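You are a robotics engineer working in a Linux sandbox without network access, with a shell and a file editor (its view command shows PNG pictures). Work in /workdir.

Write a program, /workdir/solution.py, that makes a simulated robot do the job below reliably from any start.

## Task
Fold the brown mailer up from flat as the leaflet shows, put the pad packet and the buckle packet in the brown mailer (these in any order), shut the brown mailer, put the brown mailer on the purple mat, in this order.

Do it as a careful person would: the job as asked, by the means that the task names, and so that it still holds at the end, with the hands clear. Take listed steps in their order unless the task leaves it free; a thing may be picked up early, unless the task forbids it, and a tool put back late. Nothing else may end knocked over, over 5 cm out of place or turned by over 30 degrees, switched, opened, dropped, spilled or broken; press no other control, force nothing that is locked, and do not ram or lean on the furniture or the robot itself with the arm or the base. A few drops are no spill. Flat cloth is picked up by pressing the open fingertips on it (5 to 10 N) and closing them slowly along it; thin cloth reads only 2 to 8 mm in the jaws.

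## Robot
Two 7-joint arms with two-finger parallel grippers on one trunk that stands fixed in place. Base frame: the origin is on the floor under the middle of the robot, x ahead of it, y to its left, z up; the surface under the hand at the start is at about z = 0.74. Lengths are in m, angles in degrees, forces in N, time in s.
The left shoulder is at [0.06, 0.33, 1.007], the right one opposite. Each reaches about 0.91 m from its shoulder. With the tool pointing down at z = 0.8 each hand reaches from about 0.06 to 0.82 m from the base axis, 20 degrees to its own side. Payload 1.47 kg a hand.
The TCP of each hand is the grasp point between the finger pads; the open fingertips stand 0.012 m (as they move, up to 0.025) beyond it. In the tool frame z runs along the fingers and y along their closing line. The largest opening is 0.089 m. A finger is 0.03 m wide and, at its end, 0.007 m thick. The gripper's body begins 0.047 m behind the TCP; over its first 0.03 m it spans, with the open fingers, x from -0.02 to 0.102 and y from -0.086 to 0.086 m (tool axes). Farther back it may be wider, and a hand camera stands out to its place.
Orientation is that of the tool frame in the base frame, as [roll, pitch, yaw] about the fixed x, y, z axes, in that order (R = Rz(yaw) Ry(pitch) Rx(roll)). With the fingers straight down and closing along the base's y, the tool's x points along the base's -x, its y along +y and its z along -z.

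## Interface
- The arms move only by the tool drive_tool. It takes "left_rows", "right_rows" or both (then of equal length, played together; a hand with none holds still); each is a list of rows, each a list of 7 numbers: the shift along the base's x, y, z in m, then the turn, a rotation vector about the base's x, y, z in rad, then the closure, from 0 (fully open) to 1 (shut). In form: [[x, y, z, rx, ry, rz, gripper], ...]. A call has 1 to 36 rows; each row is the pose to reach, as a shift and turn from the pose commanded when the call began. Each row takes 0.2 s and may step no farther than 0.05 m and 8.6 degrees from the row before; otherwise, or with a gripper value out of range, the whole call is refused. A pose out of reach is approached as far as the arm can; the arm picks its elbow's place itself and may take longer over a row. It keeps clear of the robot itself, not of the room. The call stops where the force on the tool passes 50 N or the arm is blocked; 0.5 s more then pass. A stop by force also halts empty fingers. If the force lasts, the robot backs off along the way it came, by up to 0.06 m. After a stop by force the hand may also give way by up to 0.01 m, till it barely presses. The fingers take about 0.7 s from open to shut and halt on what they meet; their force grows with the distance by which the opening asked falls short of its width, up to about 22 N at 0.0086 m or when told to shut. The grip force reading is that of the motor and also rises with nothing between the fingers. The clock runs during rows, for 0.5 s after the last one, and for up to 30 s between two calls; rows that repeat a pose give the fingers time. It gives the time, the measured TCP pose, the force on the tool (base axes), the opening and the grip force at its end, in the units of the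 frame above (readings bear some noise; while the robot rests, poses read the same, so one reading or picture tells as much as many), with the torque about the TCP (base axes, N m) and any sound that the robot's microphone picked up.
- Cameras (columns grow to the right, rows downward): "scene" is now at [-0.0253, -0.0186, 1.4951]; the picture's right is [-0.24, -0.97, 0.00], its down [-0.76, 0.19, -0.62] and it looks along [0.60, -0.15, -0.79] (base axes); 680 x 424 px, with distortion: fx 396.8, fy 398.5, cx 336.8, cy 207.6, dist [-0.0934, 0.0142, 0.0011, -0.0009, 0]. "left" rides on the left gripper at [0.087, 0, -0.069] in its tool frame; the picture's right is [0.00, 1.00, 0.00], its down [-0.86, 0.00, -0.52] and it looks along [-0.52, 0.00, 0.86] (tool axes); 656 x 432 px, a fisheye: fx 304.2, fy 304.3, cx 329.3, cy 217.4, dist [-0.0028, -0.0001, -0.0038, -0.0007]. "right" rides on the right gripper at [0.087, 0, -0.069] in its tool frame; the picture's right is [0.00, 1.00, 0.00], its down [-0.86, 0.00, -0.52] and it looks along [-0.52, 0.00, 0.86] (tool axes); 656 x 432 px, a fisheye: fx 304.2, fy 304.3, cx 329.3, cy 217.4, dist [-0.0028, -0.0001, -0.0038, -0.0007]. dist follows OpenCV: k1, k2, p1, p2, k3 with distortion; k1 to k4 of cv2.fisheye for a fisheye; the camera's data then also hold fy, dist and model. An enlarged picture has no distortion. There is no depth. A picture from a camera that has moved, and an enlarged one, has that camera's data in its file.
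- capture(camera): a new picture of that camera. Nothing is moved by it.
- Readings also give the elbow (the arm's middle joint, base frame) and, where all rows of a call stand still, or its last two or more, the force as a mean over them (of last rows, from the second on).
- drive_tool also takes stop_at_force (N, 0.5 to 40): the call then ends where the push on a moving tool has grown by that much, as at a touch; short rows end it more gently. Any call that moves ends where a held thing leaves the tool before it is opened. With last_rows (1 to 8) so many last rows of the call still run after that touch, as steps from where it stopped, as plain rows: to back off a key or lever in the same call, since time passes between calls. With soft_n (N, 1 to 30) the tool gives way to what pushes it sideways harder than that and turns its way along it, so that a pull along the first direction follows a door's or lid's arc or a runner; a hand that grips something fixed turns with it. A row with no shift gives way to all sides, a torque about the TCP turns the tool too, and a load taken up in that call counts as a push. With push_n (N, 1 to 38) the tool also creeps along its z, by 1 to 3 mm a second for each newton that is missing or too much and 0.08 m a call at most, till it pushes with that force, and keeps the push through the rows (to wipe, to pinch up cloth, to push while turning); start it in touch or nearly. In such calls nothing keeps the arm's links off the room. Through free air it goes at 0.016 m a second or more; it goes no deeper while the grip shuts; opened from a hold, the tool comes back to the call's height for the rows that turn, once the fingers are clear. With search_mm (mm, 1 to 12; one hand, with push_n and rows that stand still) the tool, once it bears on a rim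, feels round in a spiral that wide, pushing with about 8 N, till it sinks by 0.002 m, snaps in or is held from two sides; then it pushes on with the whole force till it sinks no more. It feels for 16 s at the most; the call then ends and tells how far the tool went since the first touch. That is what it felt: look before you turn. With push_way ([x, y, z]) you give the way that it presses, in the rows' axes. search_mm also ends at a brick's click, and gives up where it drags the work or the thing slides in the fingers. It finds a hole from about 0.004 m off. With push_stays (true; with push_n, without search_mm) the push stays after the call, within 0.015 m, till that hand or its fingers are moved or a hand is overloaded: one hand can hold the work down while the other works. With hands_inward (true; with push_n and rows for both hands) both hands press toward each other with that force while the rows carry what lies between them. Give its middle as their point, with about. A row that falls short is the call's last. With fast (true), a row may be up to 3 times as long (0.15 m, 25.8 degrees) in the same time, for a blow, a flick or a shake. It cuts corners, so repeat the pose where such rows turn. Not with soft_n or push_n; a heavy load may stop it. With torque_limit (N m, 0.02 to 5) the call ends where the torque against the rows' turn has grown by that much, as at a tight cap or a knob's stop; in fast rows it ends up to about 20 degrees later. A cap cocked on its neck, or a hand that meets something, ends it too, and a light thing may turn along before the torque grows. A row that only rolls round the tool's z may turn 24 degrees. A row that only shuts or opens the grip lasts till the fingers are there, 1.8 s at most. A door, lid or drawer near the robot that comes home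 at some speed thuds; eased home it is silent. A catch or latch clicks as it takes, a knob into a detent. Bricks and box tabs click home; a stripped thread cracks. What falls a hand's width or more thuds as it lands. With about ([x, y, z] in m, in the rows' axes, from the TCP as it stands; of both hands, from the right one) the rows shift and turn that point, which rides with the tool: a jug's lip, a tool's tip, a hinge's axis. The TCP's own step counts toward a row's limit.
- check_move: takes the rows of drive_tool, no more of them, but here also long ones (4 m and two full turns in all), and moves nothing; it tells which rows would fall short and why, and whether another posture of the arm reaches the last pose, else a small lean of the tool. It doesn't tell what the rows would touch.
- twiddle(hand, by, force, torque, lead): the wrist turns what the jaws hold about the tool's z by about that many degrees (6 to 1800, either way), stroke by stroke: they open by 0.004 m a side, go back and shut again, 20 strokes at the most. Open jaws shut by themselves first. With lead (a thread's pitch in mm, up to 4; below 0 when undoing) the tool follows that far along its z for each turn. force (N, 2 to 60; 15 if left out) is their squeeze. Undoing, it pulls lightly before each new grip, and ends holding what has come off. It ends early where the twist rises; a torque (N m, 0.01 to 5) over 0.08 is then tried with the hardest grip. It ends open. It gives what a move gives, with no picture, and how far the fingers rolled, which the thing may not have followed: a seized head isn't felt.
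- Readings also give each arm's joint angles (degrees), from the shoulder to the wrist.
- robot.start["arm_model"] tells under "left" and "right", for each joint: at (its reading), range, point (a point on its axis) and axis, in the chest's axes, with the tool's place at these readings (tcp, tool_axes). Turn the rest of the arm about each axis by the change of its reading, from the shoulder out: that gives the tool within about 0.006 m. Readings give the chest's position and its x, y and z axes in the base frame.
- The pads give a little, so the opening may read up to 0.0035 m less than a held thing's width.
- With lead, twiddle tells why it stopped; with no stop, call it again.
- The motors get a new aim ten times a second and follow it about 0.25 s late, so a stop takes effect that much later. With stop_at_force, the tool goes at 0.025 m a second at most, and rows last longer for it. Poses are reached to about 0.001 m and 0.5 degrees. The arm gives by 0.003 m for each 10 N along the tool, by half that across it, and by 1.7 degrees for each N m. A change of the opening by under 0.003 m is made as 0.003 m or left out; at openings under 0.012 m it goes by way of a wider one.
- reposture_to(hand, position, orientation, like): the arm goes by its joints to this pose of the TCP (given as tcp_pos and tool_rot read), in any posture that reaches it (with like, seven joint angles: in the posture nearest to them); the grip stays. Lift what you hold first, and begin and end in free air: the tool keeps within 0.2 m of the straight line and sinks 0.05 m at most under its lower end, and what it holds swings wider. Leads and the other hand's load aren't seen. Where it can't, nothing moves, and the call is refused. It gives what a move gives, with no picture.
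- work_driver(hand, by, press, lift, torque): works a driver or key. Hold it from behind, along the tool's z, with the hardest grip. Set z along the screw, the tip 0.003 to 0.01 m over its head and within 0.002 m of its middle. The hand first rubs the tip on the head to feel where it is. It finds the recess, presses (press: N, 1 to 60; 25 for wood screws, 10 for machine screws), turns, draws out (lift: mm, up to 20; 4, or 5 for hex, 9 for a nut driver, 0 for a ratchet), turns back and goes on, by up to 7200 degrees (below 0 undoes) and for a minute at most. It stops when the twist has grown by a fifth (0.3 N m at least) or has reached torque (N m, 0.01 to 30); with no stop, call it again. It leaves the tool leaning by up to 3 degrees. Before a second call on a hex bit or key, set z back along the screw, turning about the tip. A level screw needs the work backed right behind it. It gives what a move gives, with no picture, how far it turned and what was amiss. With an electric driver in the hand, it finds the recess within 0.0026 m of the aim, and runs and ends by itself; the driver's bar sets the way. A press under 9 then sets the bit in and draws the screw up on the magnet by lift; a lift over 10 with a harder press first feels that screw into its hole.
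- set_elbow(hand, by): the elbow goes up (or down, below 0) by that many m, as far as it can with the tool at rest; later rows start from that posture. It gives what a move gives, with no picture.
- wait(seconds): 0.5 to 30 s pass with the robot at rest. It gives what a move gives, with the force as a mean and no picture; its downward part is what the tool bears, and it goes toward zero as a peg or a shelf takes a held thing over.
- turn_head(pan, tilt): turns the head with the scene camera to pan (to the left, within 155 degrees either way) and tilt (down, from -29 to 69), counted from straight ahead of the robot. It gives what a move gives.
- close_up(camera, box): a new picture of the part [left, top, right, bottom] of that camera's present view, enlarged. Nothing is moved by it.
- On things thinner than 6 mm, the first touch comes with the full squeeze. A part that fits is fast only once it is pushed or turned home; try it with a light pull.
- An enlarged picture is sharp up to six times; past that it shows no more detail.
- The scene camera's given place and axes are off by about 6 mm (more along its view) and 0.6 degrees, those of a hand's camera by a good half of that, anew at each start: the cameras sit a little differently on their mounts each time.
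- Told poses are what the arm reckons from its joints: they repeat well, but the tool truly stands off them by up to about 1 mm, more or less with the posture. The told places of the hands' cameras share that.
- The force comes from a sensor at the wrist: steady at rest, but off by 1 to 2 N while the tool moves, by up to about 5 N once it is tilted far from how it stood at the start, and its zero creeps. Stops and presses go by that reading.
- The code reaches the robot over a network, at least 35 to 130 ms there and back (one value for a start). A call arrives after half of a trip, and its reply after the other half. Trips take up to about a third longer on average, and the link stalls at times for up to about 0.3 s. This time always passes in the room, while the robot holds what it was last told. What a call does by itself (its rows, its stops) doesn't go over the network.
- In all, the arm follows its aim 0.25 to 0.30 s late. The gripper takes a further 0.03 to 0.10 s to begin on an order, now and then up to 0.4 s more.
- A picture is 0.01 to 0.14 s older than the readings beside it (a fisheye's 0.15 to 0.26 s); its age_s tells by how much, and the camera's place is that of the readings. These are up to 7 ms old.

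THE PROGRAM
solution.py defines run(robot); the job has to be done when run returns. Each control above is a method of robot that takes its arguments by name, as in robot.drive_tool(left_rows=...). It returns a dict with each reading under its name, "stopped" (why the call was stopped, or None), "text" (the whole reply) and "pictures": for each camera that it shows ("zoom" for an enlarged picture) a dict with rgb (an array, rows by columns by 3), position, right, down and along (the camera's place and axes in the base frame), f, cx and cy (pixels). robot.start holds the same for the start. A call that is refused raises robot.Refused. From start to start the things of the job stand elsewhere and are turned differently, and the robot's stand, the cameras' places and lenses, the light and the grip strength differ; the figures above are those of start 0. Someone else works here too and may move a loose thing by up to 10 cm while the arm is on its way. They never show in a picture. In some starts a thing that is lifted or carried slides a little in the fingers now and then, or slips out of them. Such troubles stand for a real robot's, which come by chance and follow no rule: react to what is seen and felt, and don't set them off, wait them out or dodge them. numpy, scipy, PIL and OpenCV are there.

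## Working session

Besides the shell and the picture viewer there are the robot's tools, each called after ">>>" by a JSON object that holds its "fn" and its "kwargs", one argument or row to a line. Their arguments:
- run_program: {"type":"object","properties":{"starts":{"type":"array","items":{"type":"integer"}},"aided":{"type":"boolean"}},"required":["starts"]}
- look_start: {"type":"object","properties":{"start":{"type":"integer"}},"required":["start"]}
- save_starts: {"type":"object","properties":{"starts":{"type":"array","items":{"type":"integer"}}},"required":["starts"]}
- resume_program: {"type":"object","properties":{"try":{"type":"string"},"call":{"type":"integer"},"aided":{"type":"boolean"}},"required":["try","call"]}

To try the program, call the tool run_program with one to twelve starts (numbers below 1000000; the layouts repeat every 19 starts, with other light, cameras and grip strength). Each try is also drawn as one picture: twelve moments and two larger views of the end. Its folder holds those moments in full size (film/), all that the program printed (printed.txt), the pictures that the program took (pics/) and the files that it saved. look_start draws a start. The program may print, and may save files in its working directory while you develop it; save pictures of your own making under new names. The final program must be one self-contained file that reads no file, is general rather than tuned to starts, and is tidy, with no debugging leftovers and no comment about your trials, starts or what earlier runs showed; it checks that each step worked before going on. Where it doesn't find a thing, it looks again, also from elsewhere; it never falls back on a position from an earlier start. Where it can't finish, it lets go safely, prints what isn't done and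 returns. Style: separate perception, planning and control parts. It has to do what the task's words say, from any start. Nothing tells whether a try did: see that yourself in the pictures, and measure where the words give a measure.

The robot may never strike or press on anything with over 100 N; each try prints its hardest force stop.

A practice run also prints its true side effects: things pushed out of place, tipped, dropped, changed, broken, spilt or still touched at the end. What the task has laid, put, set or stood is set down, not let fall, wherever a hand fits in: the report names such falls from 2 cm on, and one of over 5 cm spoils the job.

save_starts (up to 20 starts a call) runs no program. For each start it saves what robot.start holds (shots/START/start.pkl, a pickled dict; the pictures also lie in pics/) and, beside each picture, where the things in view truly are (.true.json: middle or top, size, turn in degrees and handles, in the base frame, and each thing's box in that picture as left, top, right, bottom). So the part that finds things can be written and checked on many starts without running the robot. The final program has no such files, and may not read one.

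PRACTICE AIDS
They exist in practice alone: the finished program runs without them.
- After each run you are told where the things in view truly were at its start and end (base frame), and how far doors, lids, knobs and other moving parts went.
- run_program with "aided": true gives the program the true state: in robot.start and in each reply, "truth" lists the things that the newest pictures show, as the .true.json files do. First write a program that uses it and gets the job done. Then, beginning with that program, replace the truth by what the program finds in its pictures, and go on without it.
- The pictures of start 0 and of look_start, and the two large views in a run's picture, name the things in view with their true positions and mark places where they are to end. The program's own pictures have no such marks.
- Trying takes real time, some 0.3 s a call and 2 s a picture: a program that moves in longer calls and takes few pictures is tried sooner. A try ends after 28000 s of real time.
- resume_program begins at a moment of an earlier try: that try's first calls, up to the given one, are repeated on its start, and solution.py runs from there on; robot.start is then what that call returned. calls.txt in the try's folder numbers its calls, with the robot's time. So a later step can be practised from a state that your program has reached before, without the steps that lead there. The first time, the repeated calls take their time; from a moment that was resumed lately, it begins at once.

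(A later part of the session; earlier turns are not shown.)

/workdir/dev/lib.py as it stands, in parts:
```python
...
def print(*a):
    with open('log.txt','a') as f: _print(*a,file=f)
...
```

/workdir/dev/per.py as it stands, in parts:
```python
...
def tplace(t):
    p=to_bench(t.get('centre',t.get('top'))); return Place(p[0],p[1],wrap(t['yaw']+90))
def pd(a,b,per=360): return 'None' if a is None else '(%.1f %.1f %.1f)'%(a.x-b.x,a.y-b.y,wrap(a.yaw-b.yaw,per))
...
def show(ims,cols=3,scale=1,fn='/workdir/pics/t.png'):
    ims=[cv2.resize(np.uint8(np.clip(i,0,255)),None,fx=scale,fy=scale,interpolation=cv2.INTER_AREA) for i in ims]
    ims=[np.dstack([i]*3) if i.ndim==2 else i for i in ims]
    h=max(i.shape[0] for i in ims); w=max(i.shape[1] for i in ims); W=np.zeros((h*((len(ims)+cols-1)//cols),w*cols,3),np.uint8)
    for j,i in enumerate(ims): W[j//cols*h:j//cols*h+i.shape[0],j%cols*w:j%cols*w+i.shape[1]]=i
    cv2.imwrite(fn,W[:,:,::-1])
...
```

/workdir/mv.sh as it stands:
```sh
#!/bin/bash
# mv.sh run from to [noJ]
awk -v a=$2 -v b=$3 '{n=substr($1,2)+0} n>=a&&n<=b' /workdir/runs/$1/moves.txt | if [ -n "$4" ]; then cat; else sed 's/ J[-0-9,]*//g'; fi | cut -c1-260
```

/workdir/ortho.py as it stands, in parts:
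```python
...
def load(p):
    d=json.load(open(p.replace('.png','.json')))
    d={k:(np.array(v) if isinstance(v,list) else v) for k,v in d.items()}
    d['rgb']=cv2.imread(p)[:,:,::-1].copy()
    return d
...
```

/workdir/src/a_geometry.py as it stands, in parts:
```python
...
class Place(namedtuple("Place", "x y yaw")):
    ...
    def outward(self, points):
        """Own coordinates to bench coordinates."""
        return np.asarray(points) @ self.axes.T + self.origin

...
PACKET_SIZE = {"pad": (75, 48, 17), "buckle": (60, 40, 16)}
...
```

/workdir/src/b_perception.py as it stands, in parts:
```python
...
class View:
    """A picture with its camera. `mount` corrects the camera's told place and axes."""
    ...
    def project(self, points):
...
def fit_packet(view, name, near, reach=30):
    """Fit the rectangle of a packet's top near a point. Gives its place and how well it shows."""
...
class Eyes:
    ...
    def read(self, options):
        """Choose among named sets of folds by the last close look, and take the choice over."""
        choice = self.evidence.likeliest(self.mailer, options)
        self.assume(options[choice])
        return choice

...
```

```bash
cd /workdir; ./mv.sh 051_start10 132 215 | grep -v "crack<" | sed 's/<[a-z_]* / /'; python3 - <<'E'
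exec(open('/workdir/dev/per.py').read())
show([pickle.load(open(f'/workdir/runs/051_start10/{n}_zoom.pkl','rb'))['pic']['rgb'] for n in (158,166,185,193,206,208)],3,.75)
E
```

```text
#132 crease r 52.7,30.2,20.2 g0.0 F0.9,0.0,0.4 | back=75 RBE=159
#133 wait  | 
#134 crease r 171.5,12.7,85.4 g0.0 F0.6,0.8,0.4 | 
#135 crease r 53.1,-27.4,19.8 g0.0 F0.6,1.0,0.5 | fron=82 RFE=163 RBE=90
#136 wait  | 
#137 crease r 166.8,-28.6,85.1 g0.0 F0.4,0.5,0.0 | RFE=94
#138 repose r 248.2,-31.7,170.6 g0.0 F0.4,0.2,-0.1 | 
#142 roll_side r 182.5,-26.8,103.6 g60.0 F0.6,0.0,-0.1 | 
#151 roll_side r 50.4,-19.8,61.5 g13.9 F-0.3,0.7,1.6 | RW=77 RC=71 RL=34 RBE=85
#152 roll_side r 71.2,-20.0,48.2 g51.2 F0.0,-1.0,2.5 | RW=82 RC=47 RL=69 RBE=89
#153 roll_side r 85.5,-20.0,22.5 g9.2 F0.2,-1.4,-4.3 | RW=90 RC=58 RL=121 RFE=90
#154 roll_side r 85.7,-19.5,21.2 g9.2 F3.5,-2.9,5.7 | 
#155 lift l -45.2,-3.3,84.3 g0.0 F0.1,0.0,-0.1 | back=77 box 0.9,473.2,0.0
#156 let_go l -170.5,-17.8,120.1 g0.0 F-0.1,0.1,-0.2 | 
#157 repose l -251.3,-32.0,169.8 g0.0 F0.4,-0.1,-0.2 | 
#159 crease l -53.7,30.3,20.3 g0.0 F0.1,-0.6,0.4 | back=79 LBE=160
#160 wait  | 
#161 crease l -171.9,14.0,84.9 g0.0 F-0.2,0.0,-0.3 | 
#162 crease l -54.5,-26.9,20.0 g0.0 F-0.6,0.6,0.1 | LFE=163 LBE=93 RC=60 RL=119
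#163 wait  | 
#164 crease l -166.3,-27.4,85.2 g0.0 F-0.1,0.1,0.0 | LFE=95
#165 repose l -251.0,-32.5,169.7 g0.0 F0.3,0.0,-0.1 | 
#169 roll_side l -182.6,-26.5,103.6 g60.0 F0.1,-0.1,0.0 | 
#178 roll_side l -50.0,-19.6,61.1 g13.7 F0.2,-0.1,0.8 | LW=80 LC=83 LL=18 LFE=91 LBE=89
#179 roll_side l -71.6,-19.9,48.3 g51.2 F-0.4,-0.9,1.7 | LW=82 LC=65 LL=50
#180 roll_side l -85.4,-20.2,23.3 g9.6 F1.5,-0.7,-1.8 | LW=90 LC=69 LL=111 RC=62
#181 roll_side l -85.0,-19.9,19.8 g9.2 F-0.1,-0.5,3.5 | 
#182 let_go l -85.4,-19.8,95.7 g29.5 F0.1,-0.2,0.2 | LW=50 LC=45 LL=61 LFE=88
#183 let_go l -169.1,-35.0,119.9 g29.5 F-0.1,0.1,0.2 | 
#184 repose l -250.1,-34.3,169.8 g29.5 F0.0,0.2,0.1 | 
#187 roll_side l -68.7,-19.6,49.4 g46.4 F-1.3,-0.3,0.1 | LW=86
#188 roll_side l -84.6,-19.6,22.5 g9.2 F-1.6,0.1,0.2 | LW=90 LC=69 LL=111 LFE=90
#189 roll_side l -84.3,-19.2,20.6 g9.2 F-3.0,-0.8,5.5 | 
#190 let_go l -85.3,-19.6,96.3 g30.4 F-0.3,0.2,0.5 | LW=50 LC=45 LL=64 LFE=88
#191 let_go l -169.2,-34.9,120.0 g30.4 F0.2,-0.2,0.3 | 
#192 repose l -249.8,-32.7,170.1 g30.4 F0.0,0.1,0.2 | 
#194 lock_side l -80.6,-19.7,74.6 g0.0 F-0.2,0.0,0.1 | 
#195 lock_side l -80.0,-19.6,64.2 g0.0 F0.2,-0.1,0.7 | LC=48 LL=69
#196 lock_side l -80.0,-19.4,62.5 g0.0 F-0.1,0.1,2.9 | 
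#197 lock_side l -78.9,-19.5,61.9 g0.0 F0.5,-1.4,9.1 | LFE=90 LBE=90
#198 lock_side l -77.5,-19.3,61.4 g0.0 F1.0,-1.7,12.8 | LW=52 LL=71 LFE=93 LBE=93
#199 lock_side l -76.0,-19.6,61.0 g0.0 F1.3,-3.1,18.3 | LW=54 LC=45 LL=73 LFE=97 LBE=97
#200 wait  | LBE=99
#201 lock_side l -169.2,-20.4,119.7 g0.0 F-0.1,-0.4,0.1 | back=81 LL=64
#202 repose l -250.5,-33.3,170.4 g0.0 F0.1,0.1,0.2 | LFE=88 LBE=92
#203 let_go r 85.9,-21.7,96.6 g30.0 F0.2,-0.1,-0.2 | RW=87 RC=48 RL=94 box 26.5,470.4,0.3 tilt 23
#204 let_go r 170.7,-36.5,120.3 g30.0 F0.5,-0.3,-0.2 | RW=84 RC=42 RL=86 RFE=88 box 111.1,375.7,13.9 tilt 69
#205 repose r 249.7,-33.1,170.3 g29.5 F0.3,0.2,-0.1 | RW=52 RC=39 RL=71 RFE=86 RBE=85 box 140.0,361.0,21.3 tilt 81
#207 repose l -165.1,-20.5,118.6 g0.0 F0.0,0.1,0.2 | LWg=1 tilt 81
#209 hold_wall l -83.8,-20.3,23.9 g0.0 F-1.5,-0.2,8.5 | lid=-0 LW=51 LFE=92 box 184.0,352.0,56.8 tilt 87
#210 withdraw l -84.6,-19.1,113.8 g24.8 F0.1,0.1,0.3 | LW=48 box 177.6,362.3,43.5 tilt 89
#211 repose l -335.3,143.4,170.0 g24.8 F-0.2,-0.2,0.1 | back=90 RBE=88 box 186.5,352.8,42.7 tilt 89
#213 repose l -164.7,-20.1,119.0 g24.8 F0.0,0.2,0.0 |  box 177.6,362.3,43.5 tilt 89
#215 hold_wall l -86.6,-46.0,69.8 g15.6 F0.1,-1.2,2.0 | fron=90 LW=32 RW=58 RFE=88 box 211.1,378.4,74.8 tilt 81
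```

View /workdir/pics/t.png

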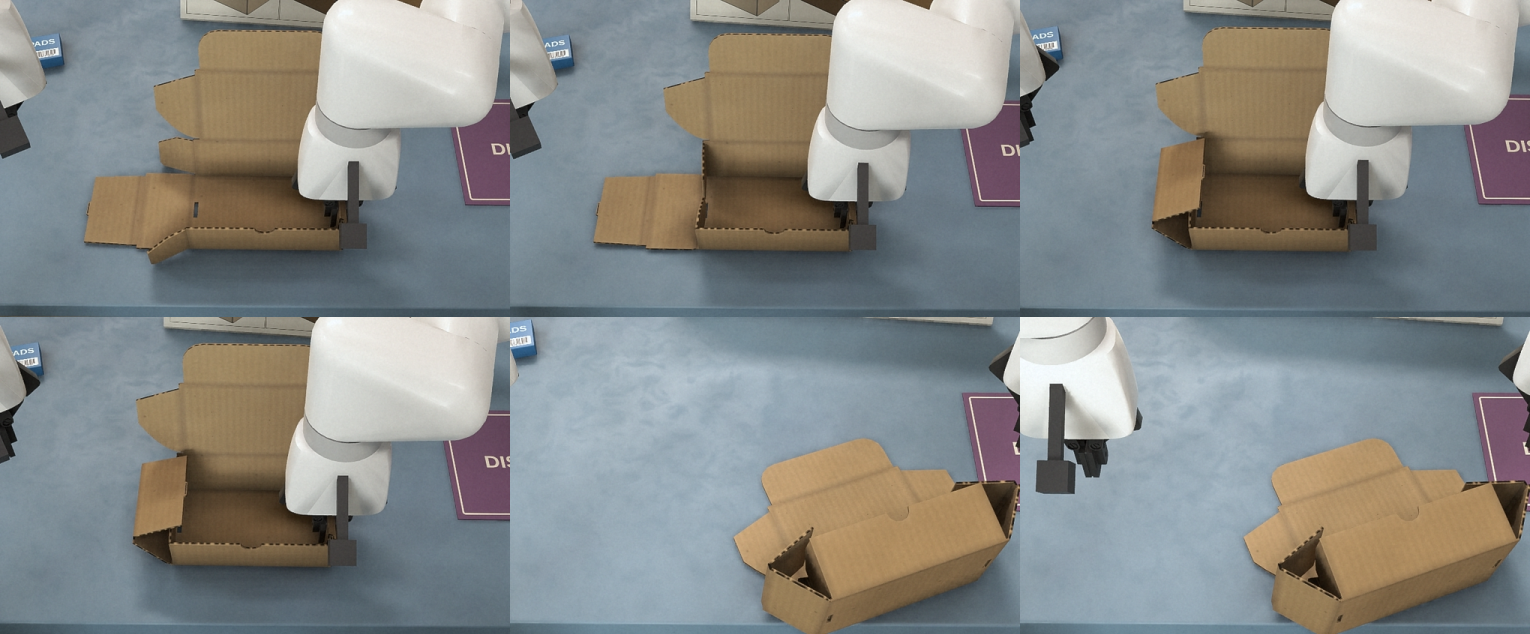

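```bash
cd /workdir; ./mv.sh 051_start8 5 12 J;  ./mv.sh 051_start0 5 33 J; ls runs/051_start8/*left.pkl runs/051_start0/0[0-3]*left.pkl; cat > /tmp/a.py <<'E'
exec(open('/workdir/dev/per.py').read())
ims=[]
for f in sorted(glob.glob('/workdir/runs/051_start8/*left.pkl'))[:2]+sorted(glob.glob('/workdir/runs/051_start0/0[0-3]*left.pkl')):
    d=pickle.load(open(f,'rb')); v=View(d['pic'],'left',np.zeros(6)); im=v.rgb.copy()
    for n in PACKET_SIZE:
        if n+' packet' not in d['T']: continue
        t=tplace(d['T'][n+' packet']); p,s=fit_packet(v,n,t); print(f[14:],n,pd(p,t,180),round(s,2))
        l,w,h=PACKET_SIZE[n]
        for q,c in ((t,(0,255,0)),(p,(255,0,0))): cv2.polylines(im,[np.int32(v.project(q.outward([(a*l/2,b*w/2,h) for a,b in ((1,1),(1,-1),(-1,-1),(-1,1))])))],True,c,1)
    ims.append(im)
show(ims,3,.8)
E
python3 /tmp/a.py
```

```text
#8 repose<pick l -149.0,274.5,95.6 g88.9 F0.2,0.0,-0.5 J-71,60,106,151,-47,73,79 | 
#9 pick l -149.1,274.6,65.1 g73.9 F0.2,0.0,-0.1 J-69,58,101,152,-51,68,80 | 
#11 withdraw l -150.1,294.1,153.4 g86.0 F0.3,0.1,0.0 J-72,60,114,144,-41,81,77 | 
#12 repose<stand_aside l -250.6,440.1,170.1 g86.0 F0.1,-0.1,0.0 J-83,54,110,134,-51,77,-98 | 
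#8 repose<pick l -175.0,476.8,94.9 g88.9 F0.3,-0.3,-0.4 J-37,26,67,122,-38,64,-26 | 
#9 pick l -175.2,475.7,65.2 g73.8 F0.3,-0.2,0.0 J-34,29,64,123,-41,61,-24 | 
#11 pick l -120.7,518.3,40.3 g73.8 F0.4,-0.2,0.0 J-18,40,55,109,-47,65,-22 | 
#13 pick l -120.5,518.8,5.0 g73.8 F0.3,-0.2,0.0 J-17,45,53,108,-52,63,-20 | 
#14 pick l -120.3,518.6,6.4 g47.3 F0.2,-0.2,-0.3 J-17,44,53,108,-51,64,-20 |  pad -123.0,519.0,7.0 z12 t0
#15 pick l -120.6,518.3,30.2 g47.3 F0.1,-0.2,-0.1 J-18,41,55,108,-48,66,-22 | 
#16 park l -282.6,581.4,30.2 g47.3 F0.7,-0.2,-0.2 J-34,40,52,108,-50,62,-40 |  pad -285.0,582.0,7.0 z36 t0
#17 set_down<park l -283.1,581.0,6.0 g47.3 F0.4,-0.5,-0.2 J-34,43,50,108,-53,60,-38 | 
#18 set_down<park l -283.4,580.9,90.1 g55.3 F-0.1,-0.1,-0.3 J-38,34,56,107,-44,66,-44 | 
#19 repose<stand_aside l -430.0,349.9,249.7 g55.3 F0.0,0.2,-0.2 J-30,-34,9,140,5,74,-144 | 
#22 repose<pick l -213.0,416.0,95.3 g55.3 F0.2,0.2,-0.1 J-67,20,86,132,-18,61,28 | 
#23 pick l -213.3,415.4,65.0 g66.5 F0.2,0.2,0.1 J-58,22,76,134,-22,56,29 | 
#25 pick l -211.2,482.8,40.4 g66.5 F0.3,-0.1,0.0 J-40,34,59,120,-30,59,32 | 
#27 pick l -211.1,482.2,4.9 g66.5 F0.2,0.3,0.1 J-37,38,55,120,-35,56,35 | 
#28 pick l -211.5,482.9,5.7 g39.5 F0.3,0.0,-0.1 J-38,38,56,120,-34,57,34 |  buc -212.0,479.0,85.0 z10 t0
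#29 pick l -211.6,482.6,29.9 g39.5 F0.5,-0.1,-0.2 J-40,35,58,120,-31,59,33 | 
#30 park l -272.6,450.9,30.2 g39.5 F0.4,0.0,-0.1 J-54,28,64,129,-30,55,26 |  buc -273.0,447.0,85.0 z35 t0
#31 set_down<park l -272.5,450.9,6.0 g39.5 F0.2,0.0,-0.2 J-50,31,59,129,-33,53,28 | 
#32 set_down<park l -273.0,451.2,90.1 g47.6 F0.5,0.2,0.1 J-64,20,75,128,-20,62,20 | 
#33 repose<drag l -20.3,703.2,103.0 g47.6 F-0.5,0.5,0.6 J-14,48,48,92,-43,30,-96 | 
runs/051_start0/010_left.pkl
runs/051_start0/012_left.pkl
runs/051_start0/024_left.pkl
runs/051_start0/026_left.pkl
runs/051_start8/010_left.pkl
runs/051_start8/018_left.pkl
runs/051_start8/025_left.pkl
runs/051_start8/032_left.pkl
051_start8/010_left.pkl pad (0.5 -7.0 0.0) 0.45
051_start8/010_left.pkl buckle (-90.4 4.7 78.0) 0.0
051_start8/018_left.pkl pad (0.4 -7.0 -1.0) 0.43
051_start8/018_left.pkl buckle (-90.4 4.7 78.0) 0.0
051_start0/010_left.pkl pad (1.8 1.3 -1.0) 0.86
051_start0/010_left.pkl buckle (1.1 0.9 -2.0) 0.9
051_start0/012_left.pkl pad (3.0 0.5 0.0) 0.92
051_start0/012_left.pkl buckle (0.1 1.0 0.0) 0.87
051_start0/024_left.pkl pad (-100.3 5.3 -56.0) 0.0
051_start0/024_left.pkl buckle (-2.6 4.2 0.0) 0.89
051_start0/026_left.pkl pad (-1.1 -6.2 0.0) 0.71
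051_start0/026_left.pkl buckle (-1.7 3.2 0.0) 0.86
```

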